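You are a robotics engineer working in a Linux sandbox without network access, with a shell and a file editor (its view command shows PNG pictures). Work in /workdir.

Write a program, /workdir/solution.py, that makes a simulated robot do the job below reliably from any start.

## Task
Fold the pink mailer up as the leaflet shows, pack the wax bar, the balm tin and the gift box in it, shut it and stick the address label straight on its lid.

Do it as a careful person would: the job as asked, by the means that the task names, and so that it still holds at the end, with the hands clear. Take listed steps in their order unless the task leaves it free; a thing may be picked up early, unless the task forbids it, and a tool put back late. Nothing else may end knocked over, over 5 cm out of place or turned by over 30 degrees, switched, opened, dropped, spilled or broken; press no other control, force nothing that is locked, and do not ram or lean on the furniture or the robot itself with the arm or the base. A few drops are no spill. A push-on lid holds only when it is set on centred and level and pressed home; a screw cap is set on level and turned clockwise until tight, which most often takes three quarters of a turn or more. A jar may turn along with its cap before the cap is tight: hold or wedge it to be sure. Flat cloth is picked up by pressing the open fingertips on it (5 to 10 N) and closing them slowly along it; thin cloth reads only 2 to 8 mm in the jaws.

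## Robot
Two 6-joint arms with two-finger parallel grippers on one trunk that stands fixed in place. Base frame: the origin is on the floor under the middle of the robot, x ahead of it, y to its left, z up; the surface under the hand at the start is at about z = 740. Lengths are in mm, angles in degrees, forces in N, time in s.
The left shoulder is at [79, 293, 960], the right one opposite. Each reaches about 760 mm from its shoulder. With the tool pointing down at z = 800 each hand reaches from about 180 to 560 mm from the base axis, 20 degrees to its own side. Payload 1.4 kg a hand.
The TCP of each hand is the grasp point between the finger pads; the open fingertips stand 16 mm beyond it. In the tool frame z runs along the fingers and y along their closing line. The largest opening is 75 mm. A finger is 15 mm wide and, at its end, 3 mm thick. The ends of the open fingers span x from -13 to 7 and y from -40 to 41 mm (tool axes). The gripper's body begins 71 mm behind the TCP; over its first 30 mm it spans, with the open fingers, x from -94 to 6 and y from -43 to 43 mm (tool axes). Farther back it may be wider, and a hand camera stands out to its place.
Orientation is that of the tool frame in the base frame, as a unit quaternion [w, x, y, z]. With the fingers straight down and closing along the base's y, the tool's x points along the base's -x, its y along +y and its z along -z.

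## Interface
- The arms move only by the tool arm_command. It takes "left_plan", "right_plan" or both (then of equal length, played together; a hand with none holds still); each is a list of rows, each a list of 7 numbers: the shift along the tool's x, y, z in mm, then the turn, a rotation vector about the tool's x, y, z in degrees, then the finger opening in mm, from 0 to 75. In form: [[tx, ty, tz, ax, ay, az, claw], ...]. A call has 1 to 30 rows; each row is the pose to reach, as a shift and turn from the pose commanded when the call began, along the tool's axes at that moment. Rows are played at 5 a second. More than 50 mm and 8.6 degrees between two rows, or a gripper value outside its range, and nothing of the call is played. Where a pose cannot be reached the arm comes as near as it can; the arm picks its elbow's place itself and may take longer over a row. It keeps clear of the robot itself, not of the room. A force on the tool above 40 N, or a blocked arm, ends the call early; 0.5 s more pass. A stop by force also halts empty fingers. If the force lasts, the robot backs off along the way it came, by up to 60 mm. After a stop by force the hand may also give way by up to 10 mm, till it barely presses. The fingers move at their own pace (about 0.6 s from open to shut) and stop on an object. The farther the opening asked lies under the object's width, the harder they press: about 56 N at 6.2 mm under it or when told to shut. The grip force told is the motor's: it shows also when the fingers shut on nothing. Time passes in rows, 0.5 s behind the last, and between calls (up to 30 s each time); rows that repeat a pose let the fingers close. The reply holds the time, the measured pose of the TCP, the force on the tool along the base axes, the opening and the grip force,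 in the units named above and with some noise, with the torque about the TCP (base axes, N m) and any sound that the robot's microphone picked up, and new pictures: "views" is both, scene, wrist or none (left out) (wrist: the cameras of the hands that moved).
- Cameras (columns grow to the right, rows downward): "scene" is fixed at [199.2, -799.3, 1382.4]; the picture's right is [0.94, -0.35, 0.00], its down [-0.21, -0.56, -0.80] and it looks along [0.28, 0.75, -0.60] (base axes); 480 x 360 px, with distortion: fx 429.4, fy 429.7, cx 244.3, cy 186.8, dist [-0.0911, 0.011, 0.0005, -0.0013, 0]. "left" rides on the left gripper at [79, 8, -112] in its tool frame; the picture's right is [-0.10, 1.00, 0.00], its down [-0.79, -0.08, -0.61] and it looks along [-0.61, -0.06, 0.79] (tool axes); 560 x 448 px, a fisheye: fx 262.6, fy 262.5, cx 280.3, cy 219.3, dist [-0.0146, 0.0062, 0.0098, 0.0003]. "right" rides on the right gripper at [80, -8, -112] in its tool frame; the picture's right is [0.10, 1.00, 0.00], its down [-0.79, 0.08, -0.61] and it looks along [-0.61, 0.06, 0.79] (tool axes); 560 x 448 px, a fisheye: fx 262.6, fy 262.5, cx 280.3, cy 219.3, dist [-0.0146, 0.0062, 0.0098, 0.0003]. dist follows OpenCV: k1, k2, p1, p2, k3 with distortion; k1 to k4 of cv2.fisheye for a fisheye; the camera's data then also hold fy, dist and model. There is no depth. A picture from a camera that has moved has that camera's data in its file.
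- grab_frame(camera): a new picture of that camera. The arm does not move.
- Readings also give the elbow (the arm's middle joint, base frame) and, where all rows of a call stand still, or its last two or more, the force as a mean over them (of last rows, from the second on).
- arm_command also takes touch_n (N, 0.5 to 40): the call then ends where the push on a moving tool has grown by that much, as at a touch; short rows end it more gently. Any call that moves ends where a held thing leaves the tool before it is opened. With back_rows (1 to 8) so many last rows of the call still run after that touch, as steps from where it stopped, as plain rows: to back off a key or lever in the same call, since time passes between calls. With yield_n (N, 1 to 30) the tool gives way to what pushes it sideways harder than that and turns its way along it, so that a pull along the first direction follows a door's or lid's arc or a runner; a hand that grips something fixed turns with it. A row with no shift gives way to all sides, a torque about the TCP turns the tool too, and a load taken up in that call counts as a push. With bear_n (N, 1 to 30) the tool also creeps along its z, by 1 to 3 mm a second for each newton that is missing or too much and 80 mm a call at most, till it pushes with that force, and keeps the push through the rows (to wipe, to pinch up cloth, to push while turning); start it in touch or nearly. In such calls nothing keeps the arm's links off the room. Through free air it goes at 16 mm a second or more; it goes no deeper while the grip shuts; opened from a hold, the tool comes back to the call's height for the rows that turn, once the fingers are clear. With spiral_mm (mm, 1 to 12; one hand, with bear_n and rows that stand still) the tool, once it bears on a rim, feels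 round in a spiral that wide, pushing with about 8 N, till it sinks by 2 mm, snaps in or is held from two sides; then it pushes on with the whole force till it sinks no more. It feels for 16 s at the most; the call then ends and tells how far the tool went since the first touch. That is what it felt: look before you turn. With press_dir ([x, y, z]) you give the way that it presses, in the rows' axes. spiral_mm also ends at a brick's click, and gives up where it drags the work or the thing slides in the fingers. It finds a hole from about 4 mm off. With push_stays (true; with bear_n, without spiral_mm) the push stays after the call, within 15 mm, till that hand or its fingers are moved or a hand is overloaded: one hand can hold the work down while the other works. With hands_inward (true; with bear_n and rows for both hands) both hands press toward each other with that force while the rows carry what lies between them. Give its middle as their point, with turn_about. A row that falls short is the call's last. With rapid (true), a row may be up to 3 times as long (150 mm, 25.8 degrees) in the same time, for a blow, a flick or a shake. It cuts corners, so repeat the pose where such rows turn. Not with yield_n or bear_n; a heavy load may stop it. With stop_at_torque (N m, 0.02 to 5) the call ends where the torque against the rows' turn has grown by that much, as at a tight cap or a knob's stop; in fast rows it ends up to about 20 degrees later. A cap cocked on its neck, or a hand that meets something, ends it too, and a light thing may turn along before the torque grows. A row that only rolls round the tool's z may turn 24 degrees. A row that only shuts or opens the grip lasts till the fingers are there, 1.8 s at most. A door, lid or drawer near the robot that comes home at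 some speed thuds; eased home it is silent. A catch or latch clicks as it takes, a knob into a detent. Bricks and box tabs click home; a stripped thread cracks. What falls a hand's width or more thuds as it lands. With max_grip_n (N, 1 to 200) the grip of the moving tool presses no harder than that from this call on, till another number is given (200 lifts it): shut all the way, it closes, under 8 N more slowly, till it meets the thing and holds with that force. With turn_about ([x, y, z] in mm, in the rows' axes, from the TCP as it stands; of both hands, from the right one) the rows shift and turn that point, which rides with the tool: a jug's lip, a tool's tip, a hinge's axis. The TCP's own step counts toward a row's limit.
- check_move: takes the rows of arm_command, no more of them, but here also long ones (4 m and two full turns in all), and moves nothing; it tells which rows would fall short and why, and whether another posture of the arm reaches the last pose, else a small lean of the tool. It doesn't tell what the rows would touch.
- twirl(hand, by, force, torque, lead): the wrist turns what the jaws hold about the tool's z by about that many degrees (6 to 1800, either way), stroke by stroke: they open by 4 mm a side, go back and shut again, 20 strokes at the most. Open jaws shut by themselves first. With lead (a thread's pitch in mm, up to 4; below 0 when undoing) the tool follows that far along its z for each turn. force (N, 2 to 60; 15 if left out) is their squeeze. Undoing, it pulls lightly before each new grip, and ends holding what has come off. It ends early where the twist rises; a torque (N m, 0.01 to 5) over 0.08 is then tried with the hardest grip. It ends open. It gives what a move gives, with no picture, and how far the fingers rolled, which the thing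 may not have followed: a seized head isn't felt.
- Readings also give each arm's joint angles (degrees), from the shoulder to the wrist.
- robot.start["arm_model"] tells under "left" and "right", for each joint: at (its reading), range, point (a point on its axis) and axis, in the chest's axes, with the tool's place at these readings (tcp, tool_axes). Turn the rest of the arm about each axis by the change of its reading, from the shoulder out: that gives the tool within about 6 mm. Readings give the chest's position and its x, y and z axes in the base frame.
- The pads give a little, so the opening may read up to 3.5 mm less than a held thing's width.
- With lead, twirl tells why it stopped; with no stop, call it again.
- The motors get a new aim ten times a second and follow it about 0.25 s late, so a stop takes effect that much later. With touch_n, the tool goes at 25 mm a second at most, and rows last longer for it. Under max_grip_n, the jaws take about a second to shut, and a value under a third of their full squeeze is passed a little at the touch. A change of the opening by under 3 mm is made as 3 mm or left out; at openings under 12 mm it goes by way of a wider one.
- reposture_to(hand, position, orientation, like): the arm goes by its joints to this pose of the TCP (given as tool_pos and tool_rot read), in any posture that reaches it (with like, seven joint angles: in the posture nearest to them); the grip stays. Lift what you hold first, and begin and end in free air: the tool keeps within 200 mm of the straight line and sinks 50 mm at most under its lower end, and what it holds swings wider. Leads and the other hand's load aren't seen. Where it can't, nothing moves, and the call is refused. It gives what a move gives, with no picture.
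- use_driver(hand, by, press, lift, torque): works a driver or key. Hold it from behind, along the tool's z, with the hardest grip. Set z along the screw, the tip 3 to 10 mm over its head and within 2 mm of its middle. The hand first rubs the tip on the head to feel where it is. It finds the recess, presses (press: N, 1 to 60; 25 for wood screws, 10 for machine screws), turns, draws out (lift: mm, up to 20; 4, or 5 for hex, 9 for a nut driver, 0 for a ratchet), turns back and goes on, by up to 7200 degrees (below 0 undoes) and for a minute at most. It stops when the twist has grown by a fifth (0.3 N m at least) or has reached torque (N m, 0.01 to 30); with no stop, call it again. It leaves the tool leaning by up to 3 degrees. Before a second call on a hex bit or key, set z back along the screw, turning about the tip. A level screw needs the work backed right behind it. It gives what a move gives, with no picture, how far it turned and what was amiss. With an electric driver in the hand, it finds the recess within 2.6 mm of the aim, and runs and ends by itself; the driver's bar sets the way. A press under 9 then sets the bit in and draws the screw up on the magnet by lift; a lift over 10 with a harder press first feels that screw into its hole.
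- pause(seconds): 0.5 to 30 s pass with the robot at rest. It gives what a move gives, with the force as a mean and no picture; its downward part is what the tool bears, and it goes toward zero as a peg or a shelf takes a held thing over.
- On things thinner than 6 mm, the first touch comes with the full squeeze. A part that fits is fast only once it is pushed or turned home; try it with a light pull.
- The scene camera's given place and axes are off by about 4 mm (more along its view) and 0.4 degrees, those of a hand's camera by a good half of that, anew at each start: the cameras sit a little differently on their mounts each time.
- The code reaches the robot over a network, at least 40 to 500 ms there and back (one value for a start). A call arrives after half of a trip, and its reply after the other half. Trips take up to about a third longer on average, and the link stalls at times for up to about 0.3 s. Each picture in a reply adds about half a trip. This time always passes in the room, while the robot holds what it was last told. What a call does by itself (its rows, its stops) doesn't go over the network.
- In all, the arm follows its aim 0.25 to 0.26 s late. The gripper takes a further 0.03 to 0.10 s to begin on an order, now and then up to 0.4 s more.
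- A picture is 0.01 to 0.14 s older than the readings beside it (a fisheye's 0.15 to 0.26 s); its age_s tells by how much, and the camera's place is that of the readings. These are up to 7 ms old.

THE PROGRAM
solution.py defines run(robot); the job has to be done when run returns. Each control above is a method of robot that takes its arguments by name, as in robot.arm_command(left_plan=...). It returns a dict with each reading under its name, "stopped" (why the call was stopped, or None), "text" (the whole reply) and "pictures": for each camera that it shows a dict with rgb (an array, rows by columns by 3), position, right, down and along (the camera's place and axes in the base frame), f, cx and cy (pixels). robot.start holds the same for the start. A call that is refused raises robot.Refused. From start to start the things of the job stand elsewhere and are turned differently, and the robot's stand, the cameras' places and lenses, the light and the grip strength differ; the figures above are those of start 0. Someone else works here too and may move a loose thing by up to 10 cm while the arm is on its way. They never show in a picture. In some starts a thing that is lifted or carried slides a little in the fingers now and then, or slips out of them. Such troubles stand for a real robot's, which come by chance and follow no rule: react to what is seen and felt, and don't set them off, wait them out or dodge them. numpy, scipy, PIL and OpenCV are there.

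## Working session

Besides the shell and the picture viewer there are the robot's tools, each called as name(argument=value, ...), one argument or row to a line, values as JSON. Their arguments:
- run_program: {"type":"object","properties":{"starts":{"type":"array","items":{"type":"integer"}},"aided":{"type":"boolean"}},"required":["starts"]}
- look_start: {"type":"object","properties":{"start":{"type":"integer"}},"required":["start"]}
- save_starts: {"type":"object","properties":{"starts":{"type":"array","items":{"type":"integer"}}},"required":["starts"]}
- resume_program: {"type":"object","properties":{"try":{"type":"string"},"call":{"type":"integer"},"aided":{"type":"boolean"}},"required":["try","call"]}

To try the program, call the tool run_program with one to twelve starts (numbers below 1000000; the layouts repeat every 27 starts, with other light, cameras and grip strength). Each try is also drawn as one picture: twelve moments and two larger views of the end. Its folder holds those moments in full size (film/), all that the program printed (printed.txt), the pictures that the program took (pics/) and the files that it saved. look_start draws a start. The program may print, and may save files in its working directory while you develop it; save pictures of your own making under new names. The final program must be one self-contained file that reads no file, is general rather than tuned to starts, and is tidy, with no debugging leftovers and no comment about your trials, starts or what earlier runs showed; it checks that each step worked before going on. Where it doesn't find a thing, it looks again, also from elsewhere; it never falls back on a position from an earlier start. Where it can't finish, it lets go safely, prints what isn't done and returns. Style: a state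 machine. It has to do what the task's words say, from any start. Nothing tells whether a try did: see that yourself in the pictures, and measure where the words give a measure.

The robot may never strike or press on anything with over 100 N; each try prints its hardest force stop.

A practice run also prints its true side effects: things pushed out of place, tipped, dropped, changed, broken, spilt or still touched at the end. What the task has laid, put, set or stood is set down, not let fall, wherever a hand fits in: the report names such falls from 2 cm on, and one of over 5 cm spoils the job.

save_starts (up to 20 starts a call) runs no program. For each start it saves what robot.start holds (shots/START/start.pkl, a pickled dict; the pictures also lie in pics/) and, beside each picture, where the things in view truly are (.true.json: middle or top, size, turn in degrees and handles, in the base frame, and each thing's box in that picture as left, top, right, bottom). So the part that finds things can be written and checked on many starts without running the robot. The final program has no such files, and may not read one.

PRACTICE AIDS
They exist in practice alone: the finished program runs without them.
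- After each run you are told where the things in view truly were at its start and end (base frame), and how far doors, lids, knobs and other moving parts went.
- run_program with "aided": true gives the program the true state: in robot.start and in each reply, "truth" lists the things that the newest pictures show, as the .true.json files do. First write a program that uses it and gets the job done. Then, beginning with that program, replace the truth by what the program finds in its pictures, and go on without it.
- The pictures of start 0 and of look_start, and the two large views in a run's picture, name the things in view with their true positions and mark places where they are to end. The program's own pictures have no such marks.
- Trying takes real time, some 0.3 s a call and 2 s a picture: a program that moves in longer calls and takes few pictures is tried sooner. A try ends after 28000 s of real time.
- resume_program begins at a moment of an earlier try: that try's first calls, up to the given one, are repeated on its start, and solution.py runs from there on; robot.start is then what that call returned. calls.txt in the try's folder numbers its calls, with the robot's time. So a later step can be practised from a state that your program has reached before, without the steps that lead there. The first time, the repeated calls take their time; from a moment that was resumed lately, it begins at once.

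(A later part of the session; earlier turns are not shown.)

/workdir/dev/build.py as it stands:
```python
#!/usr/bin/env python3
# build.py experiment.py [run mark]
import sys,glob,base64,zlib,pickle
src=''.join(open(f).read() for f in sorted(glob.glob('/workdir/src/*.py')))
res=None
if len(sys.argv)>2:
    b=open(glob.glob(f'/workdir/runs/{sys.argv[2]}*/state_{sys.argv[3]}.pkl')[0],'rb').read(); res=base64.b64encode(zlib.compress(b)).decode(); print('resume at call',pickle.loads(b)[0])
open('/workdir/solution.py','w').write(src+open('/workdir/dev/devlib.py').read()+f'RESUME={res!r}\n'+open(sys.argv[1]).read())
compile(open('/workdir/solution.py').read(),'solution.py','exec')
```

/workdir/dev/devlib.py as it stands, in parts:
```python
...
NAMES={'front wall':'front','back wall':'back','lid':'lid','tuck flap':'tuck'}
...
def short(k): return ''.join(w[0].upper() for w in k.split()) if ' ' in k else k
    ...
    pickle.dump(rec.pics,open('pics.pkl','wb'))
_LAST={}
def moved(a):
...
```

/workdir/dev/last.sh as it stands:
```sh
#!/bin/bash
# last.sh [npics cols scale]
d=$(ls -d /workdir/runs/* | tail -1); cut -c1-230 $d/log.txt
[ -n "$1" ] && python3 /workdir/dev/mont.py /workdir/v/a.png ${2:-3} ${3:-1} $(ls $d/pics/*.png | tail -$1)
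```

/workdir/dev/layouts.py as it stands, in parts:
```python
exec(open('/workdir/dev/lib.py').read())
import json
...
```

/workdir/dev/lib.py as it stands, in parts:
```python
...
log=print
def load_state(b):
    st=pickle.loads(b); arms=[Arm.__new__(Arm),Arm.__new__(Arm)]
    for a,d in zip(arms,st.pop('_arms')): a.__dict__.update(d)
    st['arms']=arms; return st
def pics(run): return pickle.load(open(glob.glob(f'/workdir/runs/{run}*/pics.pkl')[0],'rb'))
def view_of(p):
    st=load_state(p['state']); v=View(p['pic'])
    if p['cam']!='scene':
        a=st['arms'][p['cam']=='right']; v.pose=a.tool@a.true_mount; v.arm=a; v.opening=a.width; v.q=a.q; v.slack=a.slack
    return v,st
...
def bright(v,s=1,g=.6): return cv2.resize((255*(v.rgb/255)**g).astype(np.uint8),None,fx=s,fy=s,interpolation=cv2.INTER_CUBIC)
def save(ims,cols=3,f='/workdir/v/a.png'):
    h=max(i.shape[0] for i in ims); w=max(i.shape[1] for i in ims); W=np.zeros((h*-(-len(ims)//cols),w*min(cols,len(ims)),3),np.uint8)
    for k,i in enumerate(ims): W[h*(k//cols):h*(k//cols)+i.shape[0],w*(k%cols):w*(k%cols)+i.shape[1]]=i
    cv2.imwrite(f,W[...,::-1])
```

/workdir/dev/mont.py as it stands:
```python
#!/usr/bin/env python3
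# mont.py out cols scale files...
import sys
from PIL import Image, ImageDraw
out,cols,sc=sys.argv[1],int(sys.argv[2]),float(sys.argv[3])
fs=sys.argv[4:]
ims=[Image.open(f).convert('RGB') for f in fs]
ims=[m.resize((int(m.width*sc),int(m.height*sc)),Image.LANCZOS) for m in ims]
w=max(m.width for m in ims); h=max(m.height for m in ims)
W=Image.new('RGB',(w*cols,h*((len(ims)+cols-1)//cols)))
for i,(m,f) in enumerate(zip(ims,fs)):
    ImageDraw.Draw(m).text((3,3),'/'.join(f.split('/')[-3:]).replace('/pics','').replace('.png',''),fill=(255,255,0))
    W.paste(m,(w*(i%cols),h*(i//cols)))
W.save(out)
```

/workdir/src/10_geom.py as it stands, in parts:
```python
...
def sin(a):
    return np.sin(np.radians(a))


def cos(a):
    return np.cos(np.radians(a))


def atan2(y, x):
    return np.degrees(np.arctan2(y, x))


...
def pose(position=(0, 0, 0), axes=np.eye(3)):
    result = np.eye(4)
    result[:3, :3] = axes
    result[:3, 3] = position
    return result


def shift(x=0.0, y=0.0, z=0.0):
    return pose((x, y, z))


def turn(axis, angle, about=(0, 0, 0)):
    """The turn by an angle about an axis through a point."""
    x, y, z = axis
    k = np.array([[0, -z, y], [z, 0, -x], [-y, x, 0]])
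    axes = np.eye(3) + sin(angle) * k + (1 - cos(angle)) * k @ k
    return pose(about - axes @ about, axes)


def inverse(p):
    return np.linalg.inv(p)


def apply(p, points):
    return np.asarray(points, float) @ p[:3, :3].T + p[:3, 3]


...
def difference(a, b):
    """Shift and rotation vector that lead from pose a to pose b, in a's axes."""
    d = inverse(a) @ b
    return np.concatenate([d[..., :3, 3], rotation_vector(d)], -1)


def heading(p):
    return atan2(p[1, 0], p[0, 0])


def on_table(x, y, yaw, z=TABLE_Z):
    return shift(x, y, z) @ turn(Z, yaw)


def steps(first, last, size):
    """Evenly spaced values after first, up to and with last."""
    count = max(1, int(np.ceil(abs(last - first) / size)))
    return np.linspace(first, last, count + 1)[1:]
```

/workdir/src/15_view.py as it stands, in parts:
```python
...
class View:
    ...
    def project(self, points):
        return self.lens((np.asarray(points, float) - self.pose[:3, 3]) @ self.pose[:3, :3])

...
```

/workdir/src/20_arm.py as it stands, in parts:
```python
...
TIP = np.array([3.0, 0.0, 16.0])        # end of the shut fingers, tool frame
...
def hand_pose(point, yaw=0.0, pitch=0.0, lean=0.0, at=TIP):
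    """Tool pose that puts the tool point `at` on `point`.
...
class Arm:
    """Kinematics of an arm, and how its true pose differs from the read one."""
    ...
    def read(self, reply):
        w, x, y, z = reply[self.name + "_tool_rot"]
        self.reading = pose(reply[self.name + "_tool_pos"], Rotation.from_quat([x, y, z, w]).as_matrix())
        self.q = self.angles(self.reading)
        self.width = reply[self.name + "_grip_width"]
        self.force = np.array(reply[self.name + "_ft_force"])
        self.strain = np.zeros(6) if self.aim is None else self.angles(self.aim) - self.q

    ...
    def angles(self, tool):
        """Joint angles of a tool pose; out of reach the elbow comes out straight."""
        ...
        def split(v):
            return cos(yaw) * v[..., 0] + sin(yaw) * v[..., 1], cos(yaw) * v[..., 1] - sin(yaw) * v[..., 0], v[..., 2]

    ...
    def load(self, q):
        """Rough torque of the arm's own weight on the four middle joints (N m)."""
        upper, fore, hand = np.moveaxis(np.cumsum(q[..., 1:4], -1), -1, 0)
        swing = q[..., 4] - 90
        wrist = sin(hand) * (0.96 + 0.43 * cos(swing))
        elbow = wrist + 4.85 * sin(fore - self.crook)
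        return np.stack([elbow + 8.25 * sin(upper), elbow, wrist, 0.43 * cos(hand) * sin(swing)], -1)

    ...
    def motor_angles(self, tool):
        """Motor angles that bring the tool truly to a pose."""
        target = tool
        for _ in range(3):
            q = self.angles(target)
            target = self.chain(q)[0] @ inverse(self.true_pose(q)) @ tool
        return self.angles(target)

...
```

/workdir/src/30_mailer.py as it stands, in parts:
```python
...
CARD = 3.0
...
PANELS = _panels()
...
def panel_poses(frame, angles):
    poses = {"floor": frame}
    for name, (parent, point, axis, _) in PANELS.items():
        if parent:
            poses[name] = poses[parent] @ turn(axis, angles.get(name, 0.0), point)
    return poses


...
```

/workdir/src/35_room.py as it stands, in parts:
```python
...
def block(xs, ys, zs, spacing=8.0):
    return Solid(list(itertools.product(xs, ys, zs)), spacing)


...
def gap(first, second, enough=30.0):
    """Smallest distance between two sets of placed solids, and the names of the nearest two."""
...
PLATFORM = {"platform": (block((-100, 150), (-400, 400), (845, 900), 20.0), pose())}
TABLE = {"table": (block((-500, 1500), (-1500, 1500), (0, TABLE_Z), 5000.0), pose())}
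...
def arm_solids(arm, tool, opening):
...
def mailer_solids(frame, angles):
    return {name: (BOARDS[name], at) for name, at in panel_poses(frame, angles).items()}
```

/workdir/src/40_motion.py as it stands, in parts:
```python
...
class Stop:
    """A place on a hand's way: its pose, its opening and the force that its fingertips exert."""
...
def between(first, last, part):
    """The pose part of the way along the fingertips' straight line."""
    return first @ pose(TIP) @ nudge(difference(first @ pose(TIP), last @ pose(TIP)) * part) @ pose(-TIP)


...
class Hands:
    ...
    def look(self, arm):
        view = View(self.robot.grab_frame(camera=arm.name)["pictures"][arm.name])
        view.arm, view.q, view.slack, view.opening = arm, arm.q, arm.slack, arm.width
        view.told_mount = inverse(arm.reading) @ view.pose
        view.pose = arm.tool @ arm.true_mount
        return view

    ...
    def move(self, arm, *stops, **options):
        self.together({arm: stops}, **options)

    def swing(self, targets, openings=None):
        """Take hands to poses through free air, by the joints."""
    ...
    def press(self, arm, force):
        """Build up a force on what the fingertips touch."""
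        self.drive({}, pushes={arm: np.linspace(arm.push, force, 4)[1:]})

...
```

```bash
cd /workdir && cat >> dev/devlib.py <<'E'
class Aided:
    """truth in place of the tracker"""
    verbose=1
    def observe(j,*arms,tag=''):
        r=j.robot; seen={}
        for a in arms:
            j.look(a); seen.update({k:t for n,t in r.truth.items() for k in [NAMES.get(n[12:])] if k in r.fresh})
        if not arms: seen={k:t for n,t in r.truth.items() for k in [NAMES.get(n[12:])] if k in r.fresh}
        j.angles.update({k:t['now'] for k,t in seen.items()})
        if not hasattr(j,'gauge'): j.gauge=j.box0@inverse(true_box({NAMES[n[12:]]:t for n,t in j.true0.items() if n[12:] in NAMES},{}))
        if len(seen)>2: j.box=j.gauge@true_box(seen,j.angles)
        log(f'[{r.n}] seen',tag,j.box[:2,3],heading(j.box),' '.join(f'{short(k)}={j.angles[k]:.0f}' for k in PANELS if k in seen and abs(j.angles[k])>.5))
    def note(j,tag=''):
        r=j.robot; B=inverse(j.box); last=_LAST.setdefault('ang',{}); ch=[k for k in PANELS if k in r.fresh and abs(r.ang[k]-last.get(k,0))>1]; last.update({k:r.ang[k] for k in ch})
        m=r.truth.get('pink mailer',{}); m=(m.get('centre'),m.get('yaw',-90)+90,m.get('tilt'))
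        log(f'[{r.n}]',tag,*(m if m!=_LAST.get('m') else ()),' '.join(f'{short(k)}={r.ang[k]:.0f}' for k in ch),'|',
            *[x for a in j.arms if moved(a) for x in (a.name[0],I(apply(B@a.tool,TIP)),I(apply(B@a.tool,TIP)-apply(B@a.goal,TIP)),'F'+I(B[:3,:3]@a.force),f'w{a.width:.0f}')]); _LAST['m']=m
def I(v): return '('+','.join(str(int(round(x))) for x in v)+')'
def true_box(seen,angles):
    P=panel_poses(pose(),angles); a=[];b=[]
    for k,t in seen.items():
        _,p,ax,o=PANELS[k]; p=p.copy()
        if 'ear' in k: p[0]=89*np.sign(o[0,0])
        if 'wing' in k: p[0]=175
        a.append(apply(P[k],p)[:2]); b.append(t['pivot'][:2])
    a,b=np.array(a)@[1,1j],np.array(b)@[1,1j]; w=np.sum((b-b.mean())*np.conj(a-a.mean())); w/=abs(w); c=b.mean()-w*a.mean()
    return on_table(c.real,c.imag,np.angle(w,deg=True))
E
cat > dev/dry.py <<'E'
# dry.py exp.py [x y yaw]...: kinematic run with clearances
exec(open('/workdir/dev/lib.py').read())
class Aided:
    def observe(j,*a,**k): j.note('seen '+k.get('tag',''))
    def note(j,tag=''):
        w=j.worst
        if w and (VERB or any(v[0]<LIM[k] for k,v in w.items())): print(f'{str(tag):16s}','; '.join(f'{k} {v[0]:.0f} '+'/'.join(map(str,v[1:])) for k,v in w.items() if v[0]<LIM[k]))
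        j.worst={}
    def check(j,angles=(),tag=''):
        S={a:arm_solids(a,a.goal,a.opening) for a in j.arms}; M=mailer_solids(j.box,j.angles)
        def up(k,v):
            if v[0]<j.worst.get(k,(99,))[0]: j.worst[k]=(*v,tag)
        up('hands',gap(*S.values()))
        for a,s in S.items():
            n=a.name[0]; q=a.wanted; e=np.r_[np.minimum(q-a.limits[:,0],a.limits[:,1]-q),q[2]-a.crook-14]; up('joint',(e.min(),n,e.argmin()))
            up('room',(*gap({k:v for k,v in s.items() if 'tip' not in k},{**PLATFORM,**TABLE,**j.things}),n))
            up('card',(*gap({k:v for k,v in s.items() if 'tip' not in k and 'finger' not in k},M),n))
            up('finger',(*gap({k:v for k,v in s.items() if 'tip' in k or 'finger' in k},{k:v for k,v in M.items() if k not in angles and k not in j.touch.get(a,()) and v[1][2,2]<.999}),n))
    def together(j,ways,stride=20.,twist=5.,**o):
        for i,stops in enumerate(zip(*ways.values())):
            stops=[s if isinstance(s,Stop) else Stop(s) for s in stops]; st=[(a.goal,a.opening) for a in ways]; a0=dict(j.angles); an={k:v for s in stops for k,v in s.angles.items()}
            for a,s in zip(ways,stops): j.touch[a]=list(s.angles)
            n=max(max(np.linalg.norm(d[:3])/20,np.linalg.norm(d[3:])/10,1) for (g,_),s in zip(st,stops) for d in [difference(g,s.tool)])
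            for p in steps(0,1,1/n):
                for a,s,(g,w) in zip(ways,stops,st):
                    a.q=a.wanted=a.motor_angles(between(g,s.tool,p)); a.width=a.opening=w if s.opening is None else w+(s.opening-w)*p; a.push=np.array(s.push,float)
                for k,v in an.items(): j.angles[k]=a0.get(k,0)+(v-a0.get(k,0))*p
                j.check(an,f'{i}')
    def drive(j,plans,openings=None,pushes=None,**o):
        for a,w in (openings or {}).items(): a.width=a.opening=np.atleast_1d(w)[-1]
        for i in range(max([len(r) for r in plans.values()],default=0))[::-3][::-1]:
            for a,r in plans.items(): a.q=a.wanted=r[i]; j.touch[a]=()
            j.check(tag='swing')
    def call(j,*a,**k): return dict(text='',stopped=None)
    def reposture(j,a,t): a.q=a.wanted=a.motor_angles(t)
def mark(j,n): j.note('mark '+n)
def show(j,tag='',pic=None): j.note(tag)
Arm.learn_friction=lambda *a:None
LIM=dict(hands=15,joint=8,room=10,card=8,finger=3); VERB=0; DRY=1; log=lambda *a:None
exec(open(sys.argv[1]).read())
v=[float(x) for x in sys.argv[2:]] or [400,-40,0]
for x,y,yaw in np.reshape(v,(-1,3)):
    print('=====',x,y,yaw)
    n,st,truth,ang=pickle.load(open('/workdir/runs/018_start13/state_cal.pkl','rb')); st=load_state(pickle.dumps(st))
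    j=Job.__new__(Job); j.__dict__.update(st); j.left,j.right=j.arms; j.box=on_table(x,y,yaw); j.worst={}; j.touch={}
    j.things={'feeder':(block((-30,200),(-370,-250),(0,75)),j.box),'items':(block((-100,200),(275,350),(0,23)),j.box)}
    for a in j.arms: a.strain*=0
    experiment(j); j.note('end')
E
sed -i 's/^_LAST={}/_LAST={}; DRY=0/' dev/devlib.py
cat > src/60_fold.py <<'E'

# ---------------------------------------------------------------- folding

def crease_torque(name, angle):
    """What a crease resists with (N mm) when it is first folded to an angle."""
    _, _, axis, outline = PANELS[name]
    return 0.02 * np.ptp(outline @ axis) * min(angle, 8 + 0.35 * angle)


def springs_back_to(angle):
    return 0.65 * max(angle - 12.5, 0)


class Folder(Base):

    def hand(self, *where, **how):
        """A hand's pose, given in the mailer's frame."""
        return self.box @ hand_pose(*where, **how)

    def pin(self, arm, tool, force=16.0):
        """Press the open fingertips on the card."""
        self.swing({arm: shift(z=90) @ tool}, {arm: 70})
        self.move(arm, tool)
        self.press(arm, -force * Z)

    def unpin(self, arm, rise=90.0):
        self.move(arm, Stop(arm.tool, push=arm.push / 2), Stop(arm.tool), shift(z=8) @ arm.tool, stride=4)
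        self.move(arm, shift(z=rise) @ arm.goal)

    def slide(self, target):
        arm = self.right
        grip = hand_pose((0, -20, CARD), 45, 15)
        self.pin(arm, self.box @ grip, 6)
        self.note('pinned')
        grip = inverse(self.box) @ arm.tool
        self.move(arm, Stop(target @ inverse(self.box) @ arm.goal, push=arm.push), stride=8, twist=2)
        moved = arm.tool @ inverse(grip)
        self.box = on_table(*moved[:2, 3], heading(moved))
        self.note(('slid', self.box[:2, 3], heading(self.box)))
        self.unpin(arm)

    def crease(self, name, along, yaw):
        """Frame on a crease, with x along it as yaw says, and the side of it that the panel lies on."""
        parent, point, axis, outline = PANELS[name]
        local = pose(point - CARD / 2 * Z + along * np.abs(axis)) @ turn(Z, yaw)
        side = np.sign(apply(inverse(local), outline)[:, 1].mean())
        return panel_poses(self.box, self.angles)[parent] @ local, side

    def scoop(self, arm, name, along, yaw, length, lean=25.0):
        """Lift a flat flap by its edge with a finger's pad, and walk the fingertip in under it."""
        frame, side = self.crease(name, along, yaw)
        opening = 40

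        def stop(radius, height, twist, pitch, lean, force, down=0.0):
            angle = np.degrees(np.arcsin(height / radius))
            out = np.array([0, side * cos(angle), sin(angle)])
            return Stop(frame @ hand_pose(radius * out, side * twist, pitch, -side * lean, (-5, side * opening / 2, 16)),
                        opening, -force * frame[:3, :3] @ out - down * Z, {name: max(angle, 0) * (force > 0)})

        self.swing({arm: shift(z=60) @ stop(length + 8, 0, -8, 0, 5, 0).tool}, {arm: opening})
        self.move(arm, stop(length + 8, -1, -8, 0, 5, 0), stride=12)
        self.move(arm, stop(length + 8, -1, -8, 0, 5, 0, 1.5), stop(length - 1, -1, -8, 0, 5, 1.5, 1.5), stop(length - 1, -1, -8, 0, 5, 4, 1), stride=3)
        self.note('edge')
        for a in [(8, -8, 0, 5), (14, -8, 32, 5), (14, 8, 32, 5), (18, 8, 32, lean)]:
            self.move(arm, stop(length, *a, 4), stride=4, twist=4)
            self.note(a)
        return stop
E
cat > exp/e7.py <<'E'
class Job(Aided,Folder): pass
def experiment(j):
    L,R=j.arms
    if not DRY:
        j.slide(on_table(400,j.box[1,3],0)); j.observe(R)
    j.pin(R,j.hand((15,-30,CARD),90,45),20); j.observe(R); mark(j,'hold')
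    stop=j.scoop(L,'front',55,-90,65); mark(j,'under')
    for a,r,p in ((30,65,32),(45,63,25),(60,58,15),(80,54,10)):
        j.move(L,stop(r,r*sin(a),4,p,25,2),stride=5); j.note(a)
    j.observe(R)
E
python3 dev/dry.py exp/e7.py 400 -40 0 400 -150 0 400 50 0
```

```text
===== 400.0 -40.0 0.0
edge             hands 9 plate/finger 1/2
(8, -8, 0, 5)    hands 8 plate/finger 1/0
(14, -8, 32, 5)  hands 12 plate/finger 1/0
===== 400.0 -150.0 0.0
edge             hands 9 plate/finger 1/2
(8, -8, 0, 5)    hands 8 plate/finger 1/0
(14, -8, 32, 5)  hands 12 plate/finger 1/0
===== 400.0 50.0 0.0
edge             hands 9 plate/finger 1/2
(8, -8, 0, 5)    hands 8 plate/finger 1/0
(14, -8, 32, 5)  hands 12 plate/finger 1/0
```

```bash
cd /workdir && sed -i 's/(15,-30,CARD),90,45/(15,-50,CARD),90,45/' exp/e7.py && python3 dev/dry.py exp/e7.py && python3 dev/build.py exp/e7.py 018_start13 cal
```

```text
===== 400 -40 0
resume at call 42
```

resume_program(
  try="018_start13",
  call=42,
  aided=true,
)

```text
start 13: the program ran to its end; ended at 144 s after 23 calls; force stops 0; side effects: order box is still touched; picture: runs/019_start13/film.png
truly, at the start (base frame, mm): pink mailer middle [380.0, -39.0, 741.0], turned -100.0 degrees; wax bar middle [434.0, 320.0, 753.0], turned -90.0 degrees; pink mailer inside top [384.0, -39.0, 743.0], turned -100.0 degrees; balm tin middle [346.0, 315.0, 753.0], turned -79.0 degrees; gift box middle [522.0, 325.0, 753.0], turned -83.0 degrees; address label middle [439.0, -390.0, 815.0], turned -100.0 degrees; pink mailer left inner wall middle [415.0, 155.0, 741.0], turned to 0.0 degrees (shut 90.0, open 0.0); pink mailer left wall top middle [409.0, 121.0, 741.0], turned to 0.0 degrees (shut 90.0, open 0.0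); pink mailer left front ear middle [315.0, 90.0, 741.0], turned to -0.0 degrees (shut 90.0, open 0.0); order tray middle [434.0, 320.0, 744.0], turned -87.0 degrees; pink mailer left outer wall middle [403.0, 85.0, 741.0], turned to -0.0 degrees (shut 90.0, open 0.0); label feeder middle [476.0, -396.0, 777.0], turned -100.0 degrees; pink mailer left back ear middle [487.0, 59.0, 741.0], turned to 0.0 degrees (shut 90.0, open 0.0); pink mailer right inner wall middle [345.0, -233.0, 741.0], turned to 0.0 degrees (shut 90.0, open 0.0); pink mailer front wall middle [293.0, -23.0, 741.0], turned to 0.0 degrees (shut 90.0, open 0.0); pink mailer right wall top middle [351.0, -198.0, 741.0], turned to 0.0 degrees (shut 90.0, open 0.0)
truly, at the end (base frame, mm): pink mailer middle [381.0, -38.0, 741.0], turned -100.0 degrees; wax bar middle [434.0, 320.0, 753.0], turned -90.0 degrees; pink mailer inside top [385.0, -39.0, 743.0], turned -100.0 degrees; balm tin middle [346.0, 315.0, 753.0], turned -79.0 degrees; gift box middle [522.0, 325.0, 753.0], turned -83.0 degrees; address label middle [439.0, -390.0, 815.0], turned -100.0 degrees; pink mailer right outer wall middle [358.0, -162.0, 742.0], turned to 0.0 degrees (shut 90.0, open 0.0); pink mailer left front ear middle [315.0, 91.0, 742.0], turned to -0.0 degrees (shut 90.0, open 0.0); pink mailer right back ear middle [446.0, -167.0, 742.0], turned to 0.0 degrees (shut 90.0, open 0.0); pink mailer back wall middle [468.0, -55.0, 742.0], turned to 0.0 degrees (shut 90.0, open 0.0); pink mailer front wall middle [293.0, -22.0, 742.0], turned to 0.6 degrees (shut 90.0, open 0.0); pink mailer right wall top middle [351.0, -198.0, 742.0], turned to -0.0 degrees (shut 90.0, open 0.0); pink mailer left outer wall middle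 [403.0, 85.0, 742.0], turned to 0.0 degrees (shut 90.0, open 0.0); pink mailer right front ear middle [274.0, -136.0, 742.0], turned to -0.0 degrees (shut 90.0, open 0.0); pink mailer left wall top middle [410.0, 121.0, 742.0], turned to -0.0 degrees (shut 90.0, open 0.0); pink mailer right inner wall middle [345.0, -232.0, 742.0], turned to -0.0 degrees (shut 90.0, open 0.0)
truly, parts that move: pink mailer left inner wall turns from 90 (shut) to 0 (open) degrees: 0 at the start, 0 to 0 on the way, 0 at the end; pink mailer left wall top turns from 90 (shut) to 0 (open) degrees: 0 at the start, 0 to 0 on the way, -0 at the end; pink mailer left front ear turns from 90 (shut) to 0 (open) degrees: -0 at the start, -0 to -0 on the way, -0 at the end; pink mailer left outer wall turns from 90 (shut) to 0 (open) degrees: -0 at the start, -0 to -0 on the way, 0 at the end; pink mailer left back ear turns from 90 (shut) to 0 (open) degrees: 0 at the start, 0 to 0 on the way, 0 at the end; pink mailer right inner wall turns from 90 (shut) to 0 (open) degrees: 0 at the start, 0 to 0 on the way, -0 at the end; pink mailer front wall turns from 90 (shut) to 0 (open) degrees: 0 at the start, 0 to 4.3 on the way, 0.6 at the end; pink mailer right wall top turns from 90 (shut) to 0 (open) degrees: 0 at the start, 0 to 0 on the way, -0 at the end
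```

```bash
cd /workdir && dev/last.sh
```

```text
[45] pinned [380.0, -39.0, 741.0] -10.0 0  | l (-128,418,189) (-1,-1,-1) F(1,1,0) w74 r (1,-20,2) (1,0,-1) F(2,0,9) w70
[46] ('slid', array([372.9, -39.3]), np.float64(0.3812551431418734))  | r (1,-20,3) (-26,-4,0) F(-5,0,11) w70
[49] seen  [381.9 -35. ] -10.12 
[53] seen  [382.  -34.8] -10.08 
== mark hold 53 t 113.5
[56] edge [380.0, -38.0, 741.0] -10.0 0  | l (-100,66,1) (2,0,0) F(-3,1,-2) w41 r (9,-53,0) (-6,-3,-3) F(0,-2,23) w70
[57] (8, -8, 0, 5) front=4 | l (-100,66,6) (3,0,-3) F(-2,0,-2) w41
[58] (14, -8, 32, 5) [381.0, -39.0, 741.0] -10.0 0 front=1 | l (-71,61,22) (30,-4,11) F(1,-2,-1) w40
[59] (14, 8, 32, 5)  | l (-67,55,22) (32,-5,11) F(-1,0,0) w40
[60] (18, 8, 32, 25.0) [381.0, -38.0, 741.0] -10.0 0  | l (-78,63,33) (22,-1,12) F(1,0,-1) w40
== mark under 60 t 134.6
[61] 30  | l (-87,66,37) (7,1,2) F(0,0,-2) w40
[62] 45  | l (-80,67,48) (3,3,-1) F(0,0,-1) w40
[63] 60  | l (-67,64,54) (-1,1,-2) F(-2,1,0) w40
[64] 80  | l (-53,65,54) (-6,2,-6) F(-2,1,1) w40
[65] seen  [382.2 -34.9] -10.16 front=1
real 64.03 cpu 0.76 pics 3
```

```bash
cd /workdir && python3 - <<'E'
p='/workdir/src/60_fold.py'; s=open(p).read()
a=s.index("        for a in [(8, -8"); b=s.index("        return stop")
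s=s[:a]+s[b:]
s=s.replace("def scoop(self, arm, name, along, yaw, length, lean=25.0):","def scoop(self, arm, name, along, yaw, length, how=(-8, 0, 5), force=4):").replace("-8, 0, 5, 0","*how, 0").replace("-8, 0, 5, 1.5","*how, 1.5").replace("-8, 0, 5, 4","*how, force")
open(p,'w').write(s)
E
cat > exp/e7.py <<'E'
class Job(Aided,Folder): pass
def experiment(j):
    L,R=j.arms
    def z(): return apply(inverse(j.box)@L.tool,(-5,-20,16))
    for how,f in (((-8,0,5),4),((-8,0,5),8),((-8,0,-2),4),((8,0,5),4),((0,30,5),4),((0,-15,5),4)):
        stop=j.scoop(L,'front',55,-90,65,how,f); z0=z(); out=[]
        for h in (6,None,None,12,None,18,24):
            if h: j.move(L,stop(65,h,*how,f),stride=4)
            else: j.call('pause',seconds=2)
            out.append(f"{z()[2]-z0[2]:.1f}/{65*sin(j.robot.ang['front']):.1f}")
            if j.robot.ang['front']<2 and h!=6: break
        log(how,f,z0,*out)
        j.move(L,stop(75,40,*how,0))
        if j.robot.ang['front']>1: j.move(L,stop(55,30,*how,0),stop(52,2,*how,0,5)); j.call('pause',seconds=3); j.move(L,stop(55,30,*how,0)); log('flat',j.robot.ang['front'])
E
python3 dev/build.py exp/e7.py 019_start13 hold
```

```text
resume at call 53
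```

resume_program(
  try="019_start13",
  call=53,
  aided=true,
)

```text
start 13: the program ran to its end; ended at 216 s after 44 calls; force stops 0; side effects: order box is still touched; picture: runs/020_start13/film.png
truly, at the start (base frame, mm): pink mailer middle [380.0, -39.0, 741.0], turned -100.0 degrees; wax bar middle [434.0, 320.0, 753.0], turned -90.0 degrees; pink mailer inside top [384.0, -39.0, 743.0], turned -100.0 degrees; balm tin middle [346.0, 315.0, 753.0], turned -79.0 degrees; gift box middle [522.0, 325.0, 753.0], turned -83.0 degrees; address label middle [439.0, -390.0, 815.0], turned -100.0 degrees; pink mailer left inner wall middle [415.0, 155.0, 741.0], turned to 0.0 degrees (shut 90.0, open 0.0); pink mailer left wall top middle [409.0, 121.0, 741.0], turned to 0.0 degrees (shut 90.0, open 0.0); pink mailer left front ear middle [315.0, 90.0, 741.0], turned to -0.0 degrees (shut 90.0, open 0.0); order tray middle [434.0, 320.0, 744.0], turned -87.0 degrees; pink mailer left outer wall middle [403.0, 85.0, 741.0], turned to -0.0 degrees (shut 90.0, open 0.0); label feeder middle [476.0, -396.0, 777.0], turned -100.0 degrees; pink mailer left back ear middle [487.0, 59.0, 741.0], turned to 0.0 degrees (shut 90.0, open 0.0); pink mailer right inner wall middle [345.0, -233.0, 741.0], turned to 0.0 degrees (shut 90.0, open 0.0); pink mailer front wall middle [293.0, -23.0, 741.0], turned to 0.0 degrees (shut 90.0, open 0.0); pink mailer right wall top middle [351.0, -198.0, 741.0], turned to 0.0 degrees (shut 90.0, open 0.0)
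truly, at the end (base frame, mm): pink mailer middle [385.0, -39.0, 741.0], turned -102.0 degrees; wax bar middle [434.0, 320.0, 753.0], turned -90.0 degrees; pink mailer inside top [389.0, -40.0, 743.0], turned -102.0 degrees; balm tin middle [346.0, 315.0, 753.0], turned -79.0 degrees; gift box middle [522.0, 325.0, 753.0], turned -83.0 degrees; address label middle [439.0, -390.0, 815.0], turned -100.0 degrees; pink mailer right outer wall middle [359.0, -162.0, 742.0], turned to 0.1 degrees (shut 90.0, open 0.0); pink mailer front wall middle [298.0, -21.0, 742.0], turned to 1.0 degrees (shut 90.0, open 0.0); pink mailer left front ear middle [323.0, 92.0, 742.0], turned to 0.0 degrees (shut 90.0, open 0.0); pink mailer right back ear middle [447.0, -170.0, 742.0], turned to 0.0 degrees (shut 90.0, open 0.0); pink mailer back wall middle [472.0, -58.0, 741.0], turned to 0.0 degrees (shut 90.0, open 0.0); pink mailer right wall top middle [351.0, -197.0, 742.0], turned to -0.0 degrees (shut 90.0, open 0.0); pink mailer right front ear middle [275.0, -133.0, 742.0], turned to 0.0 degrees (shut 90.0, open 0.0); pink mailer right inner wall middle [344.0, -232.0, 742.0], turned to -0.0 degrees (shut 90.0, open 0.0); pink mailer left outer wall middle [411.0, 84.0, 742.0], turned to 0.0 degrees (shut 90.0, open 0.0); pink mailer left wall top middle [419.0, 119.0, 742.0], turned to -0.0 degrees (shut 90.0, open 0.0)
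truly, parts that move: pink mailer left inner wall turns from 90 (shut) to 0 (open) degrees: 0 at the start, 0 to 0 on the way, 0 at the end; pink mailer left wall top turns from 90 (shut) to 0 (open) degrees: 0 at the start, 0 to 0 on the way, -0 at the end; pink mailer left front ear turns from 90 (shut) to 0 (open) degrees: -0 at the start, -0 to -0 on the way, 0 at the end; pink mailer left outer wall turns from 90 (shut) to 0 (open) degrees: -0 at the start, -0 to -0 on the way, 0 at the end; pink mailer left back ear turns from 90 (shut) to 0 (open) degrees: 0 at the start, 0 to 0 on the way, 0 at the end; pink mailer right inner wall turns from 90 (shut) to 0 (open) degrees: 0 at the start, 0 to 0 on the way, -0 at the end; pink mailer front wall turns from 90 (shut) to 0 (open) degrees: 0 at the start, 0 to 6.3 on the way, 1 at the end; pink mailer right wall top turns from 90 (shut) to 0 (open) degrees: 0 at the start, 0 to 0 on the way, -0 at the end
```

```bash
cd /workdir && dev/last.sh | grep -v edge
```

```text
(-8, 0, 5) 4 [-118.5   55.5   -0.8] 4.2/3.9 4.3/3.9 4.3/3.9 18.3/0.7
(-8, 0, 5) 8 [-112.8   56.7   -0.3] 3.0/2.9 3.1/3.1 3.5/3.2 7.5/7.0 7.5/7.1 24.5/0.3
(-8, 0, -2) 4 [-91.9  47.9   4.2] 5.1/-0.0 5.1/-0.0
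(8, 0, 5) 4 [-113.8   54.4   -0.2] 8.0/0.9 12.8/0.9
(0, 30, 5) 4 [-89.3  50.   14.2] 0.8/-0.0 0.7/-0.0
(0, -15, 5) 4 [-112.3   52.9   -0. ] 3.9/3.5 3.9/3.5 3.9/3.5 14.7/1.1
real 142.99 cpu 1.06 pics 0
```

```bash
cd /workdir && python3 - <<'E'
p='/workdir/src/60_fold.py'; s=open(p).read()
a=s.index("    def scoop(")
s=s[:a]+'''    def scoop(self, arm, name, along, yaw, length, force=6.0, rock=25, lean=30.0):
        """Raise a flat flap's edge on one corner of a fingertip, and slip the other corner in under it."""
        frame, side = self.crease(name, along, yaw)
        opening = 60

        def stop(radius, height, twist, rock, lean, force=0.0, down=0.0):
            angle = atan2(max(height, 0), radius)
            tool = (frame @ shift(0, side * radius, height) @ turn(Z, side * twist) @ turn(X, -side * lean)
                    @ hand_pose((0, 0, 0), 0, rock, 0, (-6, side * opening / 2, 15.2)))
            return Stop(tool, opening, -force * side * frame[:3, 1] - down * Z, {name: angle * (force > 0)})

        self.swing({arm: stop(length + 8, 60, -8, 0, 6).tool}, {arm: opening})
        self.move(arm, stop(length + 8, 0, -8, 0, 6), stride=12)
        self.move(arm, stop(length + 8, 0, -8, 0, 6, 0, 2), stop(length - 1, 0, -8, 0, 6, 2, 2),
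                  stop(length - 1, 0, -8, 0, 6, force, 2), stride=3)
        self.note('edge')
        for a in [(13 * sin(rock) - 1, -8, rock, 6), (13 * sin(rock) - 1, -8, rock, lean), (13 * sin(rock) - 1, 8, rock, lean)]:
            self.move(arm, stop(length, *a, force), stride=4, twist=4)
            self.note(a)
        return stop
'''
open(p,'w').write(s)
E
cat > exp/e7.py <<'E'
class Job(Aided,Folder): pass
def experiment(j):
    L,R=j.arms
    j.press(R,j.box[:3,:3]@(-3,0,-24))
    stop=j.scoop(L,'front',45,-90,65)
    j.move(L,stop(55,4,8,25,30,2),stride=5); j.note('in'); j.observe(R); j.look(L); mark(j,'under')
E
python3 dev/build.py exp/e7.py 019_start13 hold
```

```text
resume at call 53
```

resume_program(
  try="019_start13",
  call=53,
  aided=true,
)

```text
start 13: the program ran to its end; ended at 137 s after 10 calls; force stops 0; side effects: order box is still touched; order box front is still touched; picture: runs/021_start13/film.png
truly, at the start (base frame, mm): pink mailer middle [380.0, -39.0, 741.0], turned -100.0 degrees; wax bar middle [434.0, 320.0, 753.0], turned -90.0 degrees; pink mailer inside top [384.0, -39.0, 743.0], turned -100.0 degrees; balm tin middle [346.0, 315.0, 753.0], turned -79.0 degrees; gift box middle [522.0, 325.0, 753.0], turned -83.0 degrees; address label middle [439.0, -390.0, 815.0], turned -100.0 degrees; pink mailer left inner wall middle [415.0, 155.0, 741.0], turned to 0.0 degrees (shut 90.0, open 0.0); pink mailer left wall top middle [409.0, 121.0, 741.0], turned to 0.0 degrees (shut 90.0, open 0.0); pink mailer left front ear middle [315.0, 90.0, 741.0], turned to -0.0 degrees (shut 90.0, open 0.0); order tray middle [434.0, 320.0, 744.0], turned -87.0 degrees; pink mailer left outer wall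 middle [403.0, 85.0, 741.0], turned to -0.0 degrees (shut 90.0, open 0.0); label feeder middle [476.0, -396.0, 777.0], turned -100.0 degrees; pink mailer left back ear middle [487.0, 59.0, 741.0], turned to 0.0 degrees (shut 90.0, open 0.0); pink mailer right inner wall middle [345.0, -233.0, 741.0], turned to 0.0 degrees (shut 90.0, open 0.0); pink mailer front wall middle [293.0, -23.0, 741.0], turned to 0.0 degrees (shut 90.0, open 0.0); pink mailer right wall top middle [351.0, -198.0, 741.0], turned to 0.0 degrees (shut 90.0, open 0.0)
truly, at the end (base frame, mm): pink mailer middle [381.0, -38.0, 741.0], turned -100.0 degrees; wax bar middle [434.0, 320.0, 753.0], turned -90.0 degrees; pink mailer inside top [384.0, -39.0, 743.0], turned -100.0 degrees; balm tin middle [346.0, 315.0, 753.0], turned -79.0 degrees; gift box middle [522.0, 325.0, 753.0], turned -83.0 degrees; address label middle [439.0, -390.0, 815.0], turned -100.0 degrees; pink mailer front wall middle [293.0, -22.0, 744.0], turned to 4.6 degrees (shut 90.0, open 0.0); pink mailer left front ear middle [315.0, 91.0, 744.0], turned to -0.0 degrees (shut 90.0, open 0.0); pink mailer right outer wall middle [358.0, -162.0, 741.0], turned to 0.0 degrees (shut 90.0, open 0.0); pink mailer right back ear middle [446.0, -168.0, 742.0], turned to 0.0 degrees (shut 90.0, open 0.0); pink mailer back wall middle [468.0, -55.0, 741.0], turned to 0.0 degrees (shut 90.0, open 0.0); pink mailer right wall top middle [351.0, -198.0, 742.0], turned to -0.0 degrees (shut 90.0, open 0.0); pink mailer right front ear middle [274.0, -136.0, 744.0], turned to 0.0 degrees (shut 90.0, open 0.0); pink mailer left outer wall middle [403.0, 85.0, 742.0], turned to -0.0 degrees (shut 90.0, open 0.0); pink mailer right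 inner wall middle [345.0, -232.0, 742.0], turned to -0.0 degrees (shut 90.0, open 0.0); pink mailer left wall top middle [410.0, 121.0, 742.0], turned to -0.0 degrees (shut 90.0, open 0.0)
truly, parts that move: pink mailer left inner wall turns from 90 (shut) to 0 (open) degrees: 0 at the start, 0 to 0 on the way, 0 at the end; pink mailer left wall top turns from 90 (shut) to 0 (open) degrees: 0 at the start, 0 to 0 on the way, -0 at the end; pink mailer left front ear turns from 90 (shut) to 0 (open) degrees: -0 at the start, -0 to -0 on the way, -0 at the end; pink mailer left outer wall turns from 90 (shut) to 0 (open) degrees: -0 at the start, -0 to -0 on the way, -0 at the end; pink mailer left back ear turns from 90 (shut) to 0 (open) degrees: 0 at the start, 0 to 0 on the way, 0 at the end; pink mailer right inner wall turns from 90 (shut) to 0 (open) degrees: 0 at the start, 0 to 0 on the way, -0 at the end; pink mailer front wall turns from 90 (shut) to 0 (open) degrees: 0 at the start, 0 to 5 on the way, 4.6 at the end; pink mailer right wall top turns from 90 (shut) to 0 (open) degrees: 0 at the start, 0 to 0 on the way, -0 at the end
```

```bash
cd /workdir && dev/last.sh
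```

```text
[57] edge [380.0, -38.0, 741.0] -10.0 0  | l (-89,59,3) (3,1,0) F(-7,0,0) w60 r (6,-54,-4) (-9,-4,-7) F(4,0,25) w70
[58] (np.float64(4.494037402629092), -8, 25, 6) front=4 | l (-89,58,4) (4,1,1) F(-3,0,0) w60
[59] (np.float64(4.494037402629092), -8, 25, 30.0)  | l (-92,58,17) (3,2,1) F(-4,1,2) w60
[60] (np.float64(4.494037402629092), 8, 25, 30.0)  | l (-91,51,16) (1,2,0) F(-6,0,2) w60
[61] in [381.0, -38.0, 741.0] -10.0 0  | l (-91,51,15) (-9,2,0) F(-11,5,18) w60
[62] seen  [382.1 -34.9] -10.19 front=4
== mark under 63 t 135.9
real 38.4 cpu 0.86 pics 2
```

```bash
cd /workdir && sed -i "s/^    def note(j,tag=''):\$/    def note(j,tag=''):\n        tag=I(tag) if isinstance(tag,tuple) and not isinstance(tag[0],str) else tag/" dev/devlib.py && cat > exp/e7.py <<'E'
class Job(Aided,Folder): pass
def experiment(j):
    L,R=j.arms
    frame,side=j.crease('front',45,-90)
    def arc(a,r,rock,lean,radial,tang,twist=0):
        out=np.array([0,side*cos(a),sin(a)]); nrm=np.array([0,-side*sin(a),cos(a)])
        return Stop(frame@pose(r*out+CARD/2*(Z-nrm))@turn(Z,side*twist)@turn(X,-side*lean)@hand_pose((0,0,0),0,rock,0,(-6,side*30,15.2)),60,frame[:3,:3]@(tang*nrm-radial*out),{'front':a})
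    for a in ((12,65,25,30,5,1,8),(25,64,25,30,4,1,4),(45,60,20,30,3,1),(65,52,10,25,0,1),(90,50,0,15,0,1),(115,50,0,10,0,2),(143,50,0,0,0,4)):
        j.move(L,arc(*a),stride=6); j.note(a)
    j.call('pause',seconds=5); j.observe(R); j.look(L)
    j.move(L,*[arc(a,50,0,10,0,0) for a in (125,105,85,65)],stride=8); j.note('back')
    j.move(L,shift(z=60)@L.goal); j.observe(L); mark(j,'front')
E
python3 dev/build.py exp/e7.py 021_start13 under
```

```text
resume at call 63
```

resume_program(
  try="021_start13",
  call=63,
  aided=true,
)

```text
start 13: the program ran to its end; ended at 167 s after 13 calls; force stops 0; side effects: order box is still touched; picture: runs/022_start13/film.png
truly, at the start (base frame, mm): pink mailer middle [380.0, -39.0, 741.0], turned -100.0 degrees; wax bar middle [434.0, 320.0, 753.0], turned -90.0 degrees; pink mailer inside top [384.0, -39.0, 743.0], turned -100.0 degrees; balm tin middle [346.0, 315.0, 753.0], turned -79.0 degrees; gift box middle [522.0, 325.0, 753.0], turned -83.0 degrees; address label middle [439.0, -390.0, 815.0], turned -100.0 degrees; pink mailer left inner wall middle [415.0, 155.0, 741.0], turned to 0.0 degrees (shut 90.0, open 0.0); pink mailer left wall top middle [409.0, 121.0, 741.0], turned to 0.0 degrees (shut 90.0, open 0.0); pink mailer left front ear middle [315.0, 90.0, 741.0], turned to -0.0 degrees (shut 90.0, open 0.0); order tray middle [434.0, 320.0, 744.0], turned -87.0 degrees; pink mailer left outer wall middle [403.0, 85.0, 741.0], turned to -0.0 degrees (shut 90.0, open 0.0); label feeder middle [476.0, -396.0, 777.0], turned -100.0 degrees; pink mailer left back ear middle [487.0, 59.0, 741.0], turned to 0.0 degrees (shut 90.0, open 0.0); pink mailer right inner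 wall middle [345.0, -233.0, 741.0], turned to 0.0 degrees (shut 90.0, open 0.0); pink mailer front wall middle [293.0, -23.0, 741.0], turned to 0.0 degrees (shut 90.0, open 0.0); pink mailer right wall top middle [351.0, -198.0, 741.0], turned to 0.0 degrees (shut 90.0, open 0.0)
truly, at the end (base frame, mm): pink mailer middle [381.0, -38.0, 741.0], turned -100.0 degrees; wax bar middle [434.0, 320.0, 753.0], turned -90.0 degrees; pink mailer inside top [385.0, -39.0, 743.0], turned -100.0 degrees; balm tin middle [346.0, 315.0, 753.0], turned -79.0 degrees; gift box middle [522.0, 325.0, 753.0], turned -83.0 degrees; address label middle [439.0, -390.0, 815.0], turned -100.0 degrees; pink mailer right outer wall middle [358.0, -162.0, 742.0], turned to 0.0 degrees (shut 90.0, open 0.0); pink mailer right back ear middle [446.0, -168.0, 742.0], turned to 0.0 degrees (shut 90.0, open 0.0); pink mailer back wall middle [468.0, -55.0, 741.0], turned to 0.0 degrees (shut 90.0, open 0.0); pink mailer right wall top middle [351.0, -198.0, 742.0], turned to -0.0 degrees (shut 90.0, open 0.0); pink mailer right front ear middle [274.0, -136.0, 742.0], turned to -0.0 degrees (shut 90.0, open 0.0); pink mailer front wall middle [293.0, -22.0, 742.0], turned to 0.1 degrees (shut 90.0, open 0.0); pink mailer right inner wall middle [345.0, -232.0, 742.0], turned to -0.0 degrees (shut 90.0, open 0.0); pink mailer left front ear middle [315.0, 91.0, 742.0], turned to -0.0 degrees (shut 90.0, open 0.0); pink mailer left outer wall middle [404.0, 85.0, 742.0], turned to 0.0 degrees (shut 90.0, open 0.0); pink mailer right lid wing middle [535.0, -175.0, 742.0], turned to 0.0 degrees (shut 90.0, open 0.0)
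truly, parts that move: pink mailer left inner wall turns from 90 (shut) to 0 (open) degrees: 0 at the start, 0 to 0 on the way, 0 at the end; pink mailer left wall top turns from 90 (shut) to 0 (open) degrees: 0 at the start, 0 to 0 on the way, -0 at the end; pink mailer left front ear turns from 90 (shut) to 0 (open) degrees: -0 at the start, -0 to -0 on the way, -0 at the end; pink mailer left outer wall turns from 90 (shut) to 0 (open) degrees: -0 at the start, -0 to -0 on the way, 0 at the end; pink mailer left back ear turns from 90 (shut) to 0 (open) degrees: 0 at the start, 0 to 0 on the way, 0 at the end; pink mailer right inner wall turns from 90 (shut) to 0 (open) degrees: 0 at the start, 0 to 0 on the way, -0 at the end; pink mailer front wall turns from 90 (shut) to 0 (open) degrees: 0 at the start, 0 to 9.1 on the way, 0.1 at the end; pink mailer right wall top turns from 90 (shut) to 0 (open) degrees: 0 at the start, 0 to 0 on the way, -0 at the end
```

```bash
cd /workdir && dev/last.sh 3 3 0.8
```

```text
[64] (12,65,25,30,5,1,8) [381.0, -38.0, 741.0] -10.0 0 front=9 | l (-91,51,21) (1,2,-3) F(-3,0,-3) w60 r (6,-54,-3) (-9,-4,-6) F(1,-3,27) w70
[65] (25,64,25,30,4,1,4) [381.0, -38.0, 741.0] -11.0 0 front=0 | l (-72,46,50) (14,-5,12) F(0,0,-1) w60
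[66] (45,60,20,30,3,1)  | l (-61,53,61) (11,-1,6) F(1,3,0) w60
[67] (65,52,10,25,0,1)  | l (-45,51,63) (6,-2,5) F(-1,1,0) w60
[68] (90,50,0,15,0,1)  | l (-22,53,61) (7,-1,2) F(-1,1,0) w60
[69] (115,50,0,10,0,2)  | l (-3,49,57) (4,-5,5) F(-4,2,4) w60
[70] (143,50,0,0,0,4)  | l (-5,48,52) (-18,-6,20) F(-11,6,12) w61
[72] seen  [382.4 -34.9] -10.25 
[74] back [381.0, -39.0, 741.0] -11.0 0  | l (-42,55,56) (8,2,6) F(3,0,1) w60
[76] seen  [382.3 -34.9] -10.21 
== mark front 76 t 166.7
real 43.77 cpu 0.96 pics 3
```

```bash
cd /workdir && cat > dev/zoom.py <<'E'
# zoom.py run scale half idx... : crops round the fingertips, with the model hand
exec(open('/workdir/dev/lib.py').read())
P=pics(sys.argv[1]); s=float(sys.argv[2]); h=int(sys.argv[3]); ims=[]
for i in sys.argv[4:]:
    i,who,side=(i.split(':')+['0'])[:3]; v,st=view_of(P[int(i)]); a=st['arms'][who=='r']
    c=v.project(apply(a.tool,(0,int(side)*a.width/2,14))).round().astype(int); im=np.pad(bright(v,s,.7),((600,600),(600,600),(0,0)))
    ims.append(im[int(c[1]*s)+600-h:int(c[1]*s)+600+h,int(c[0]*s)+600-h:int(c[0]*s)+600+h][::-1,::-1])
save(ims,4)
E
python3 dev/zoom.py 021 6 250 0:l:-1 1:l:-1
```

```text
(no output)
```

View /workdir/v/a.png

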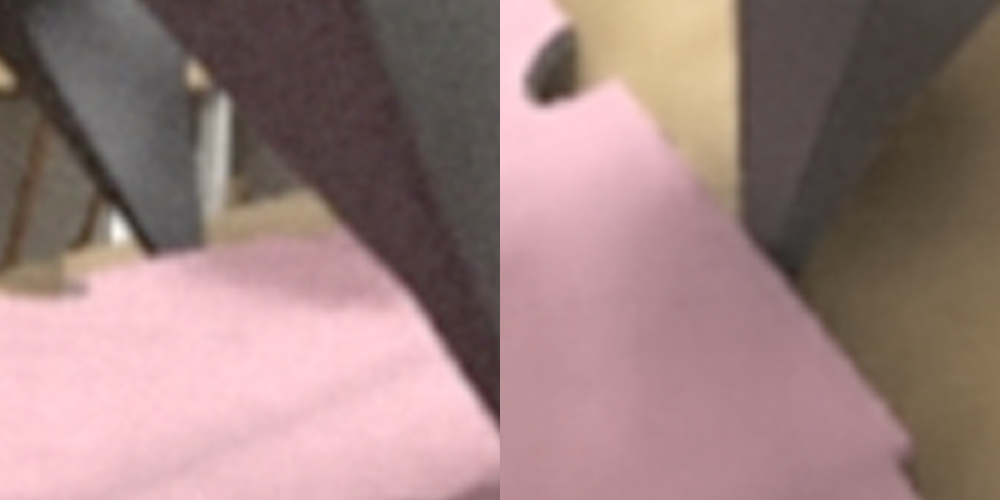

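```bash
cd /workdir && cat > exp/e7.py <<'E'
class Job(Aided,Folder): pass
def experiment(j):
    L,R=j.arms
    frame,side=j.crease('front',45,-90)
    def arc(a,r,rock,lean,radial,tang,twist=0,w=60):
        out=np.array([0,side*cos(a),sin(a)]); nrm=np.array([0,-side*sin(a),cos(a)])
        return Stop(frame@pose(r*out+CARD/2*(Z-nrm))@turn(Z,side*twist)@turn(X,-side*lean)@hand_pose((0,0,0),0,rock,0,(-6,side*w/2,15.2)),w,frame[:3,:3]@(tang*nrm-radial*out),{'front':a})
    def edge():
        a=j.robot.ang['front']; T=inverse(L.tool@shift(y=side*L.width/2))@panel_poses(j.box,{'front':a})['front']; p,q=apply(T,[(-121.5,0,0),(-121.5,90,0)])
        P=panel_poses(j.box,{'front':a})['front'][:3,:3]
        log('   ',a,[(p+(q-p)*(x-p[0])/(q-p)[0])[1:] for x in (-6,6)],'F',-L.force@P)
    edge()
    for a in ((7,65,25,30,6,2,8),(9,65,35,30,6,2,8),(9,65,35,38,6,2,8),(12,65,35,38,6,3,8),(16,65,35,38,6,3,8),(20,65,35,38,6,3,8),(25,64,35,38,5,3,8),(35,62,30,38,4,3,4),(45,60,20,38,3,3),(65,52,10,25,0,3,0,30),(90,50,0,15,0,3,0,20),(115,50,0,10,0,3,0,20),(143,50,0,10,0,4,0,20)):
        j.move(L,arc(*a),stride=6); edge()
        if j.robot.ang['front']<2: return
    j.call('pause',seconds=5); j.observe(R); j.look(L); edge()
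    for a in (125,105,85,65): j.move(L,arc(a,50,0,10,0,0,0,20),stride=8); edge()
    j.move(L,shift(z=60)@L.goal); j.observe(L); mark(j,'front')
E
python3 dev/build.py exp/e7.py 021_start13 under
```

```text
resume at call 63
```

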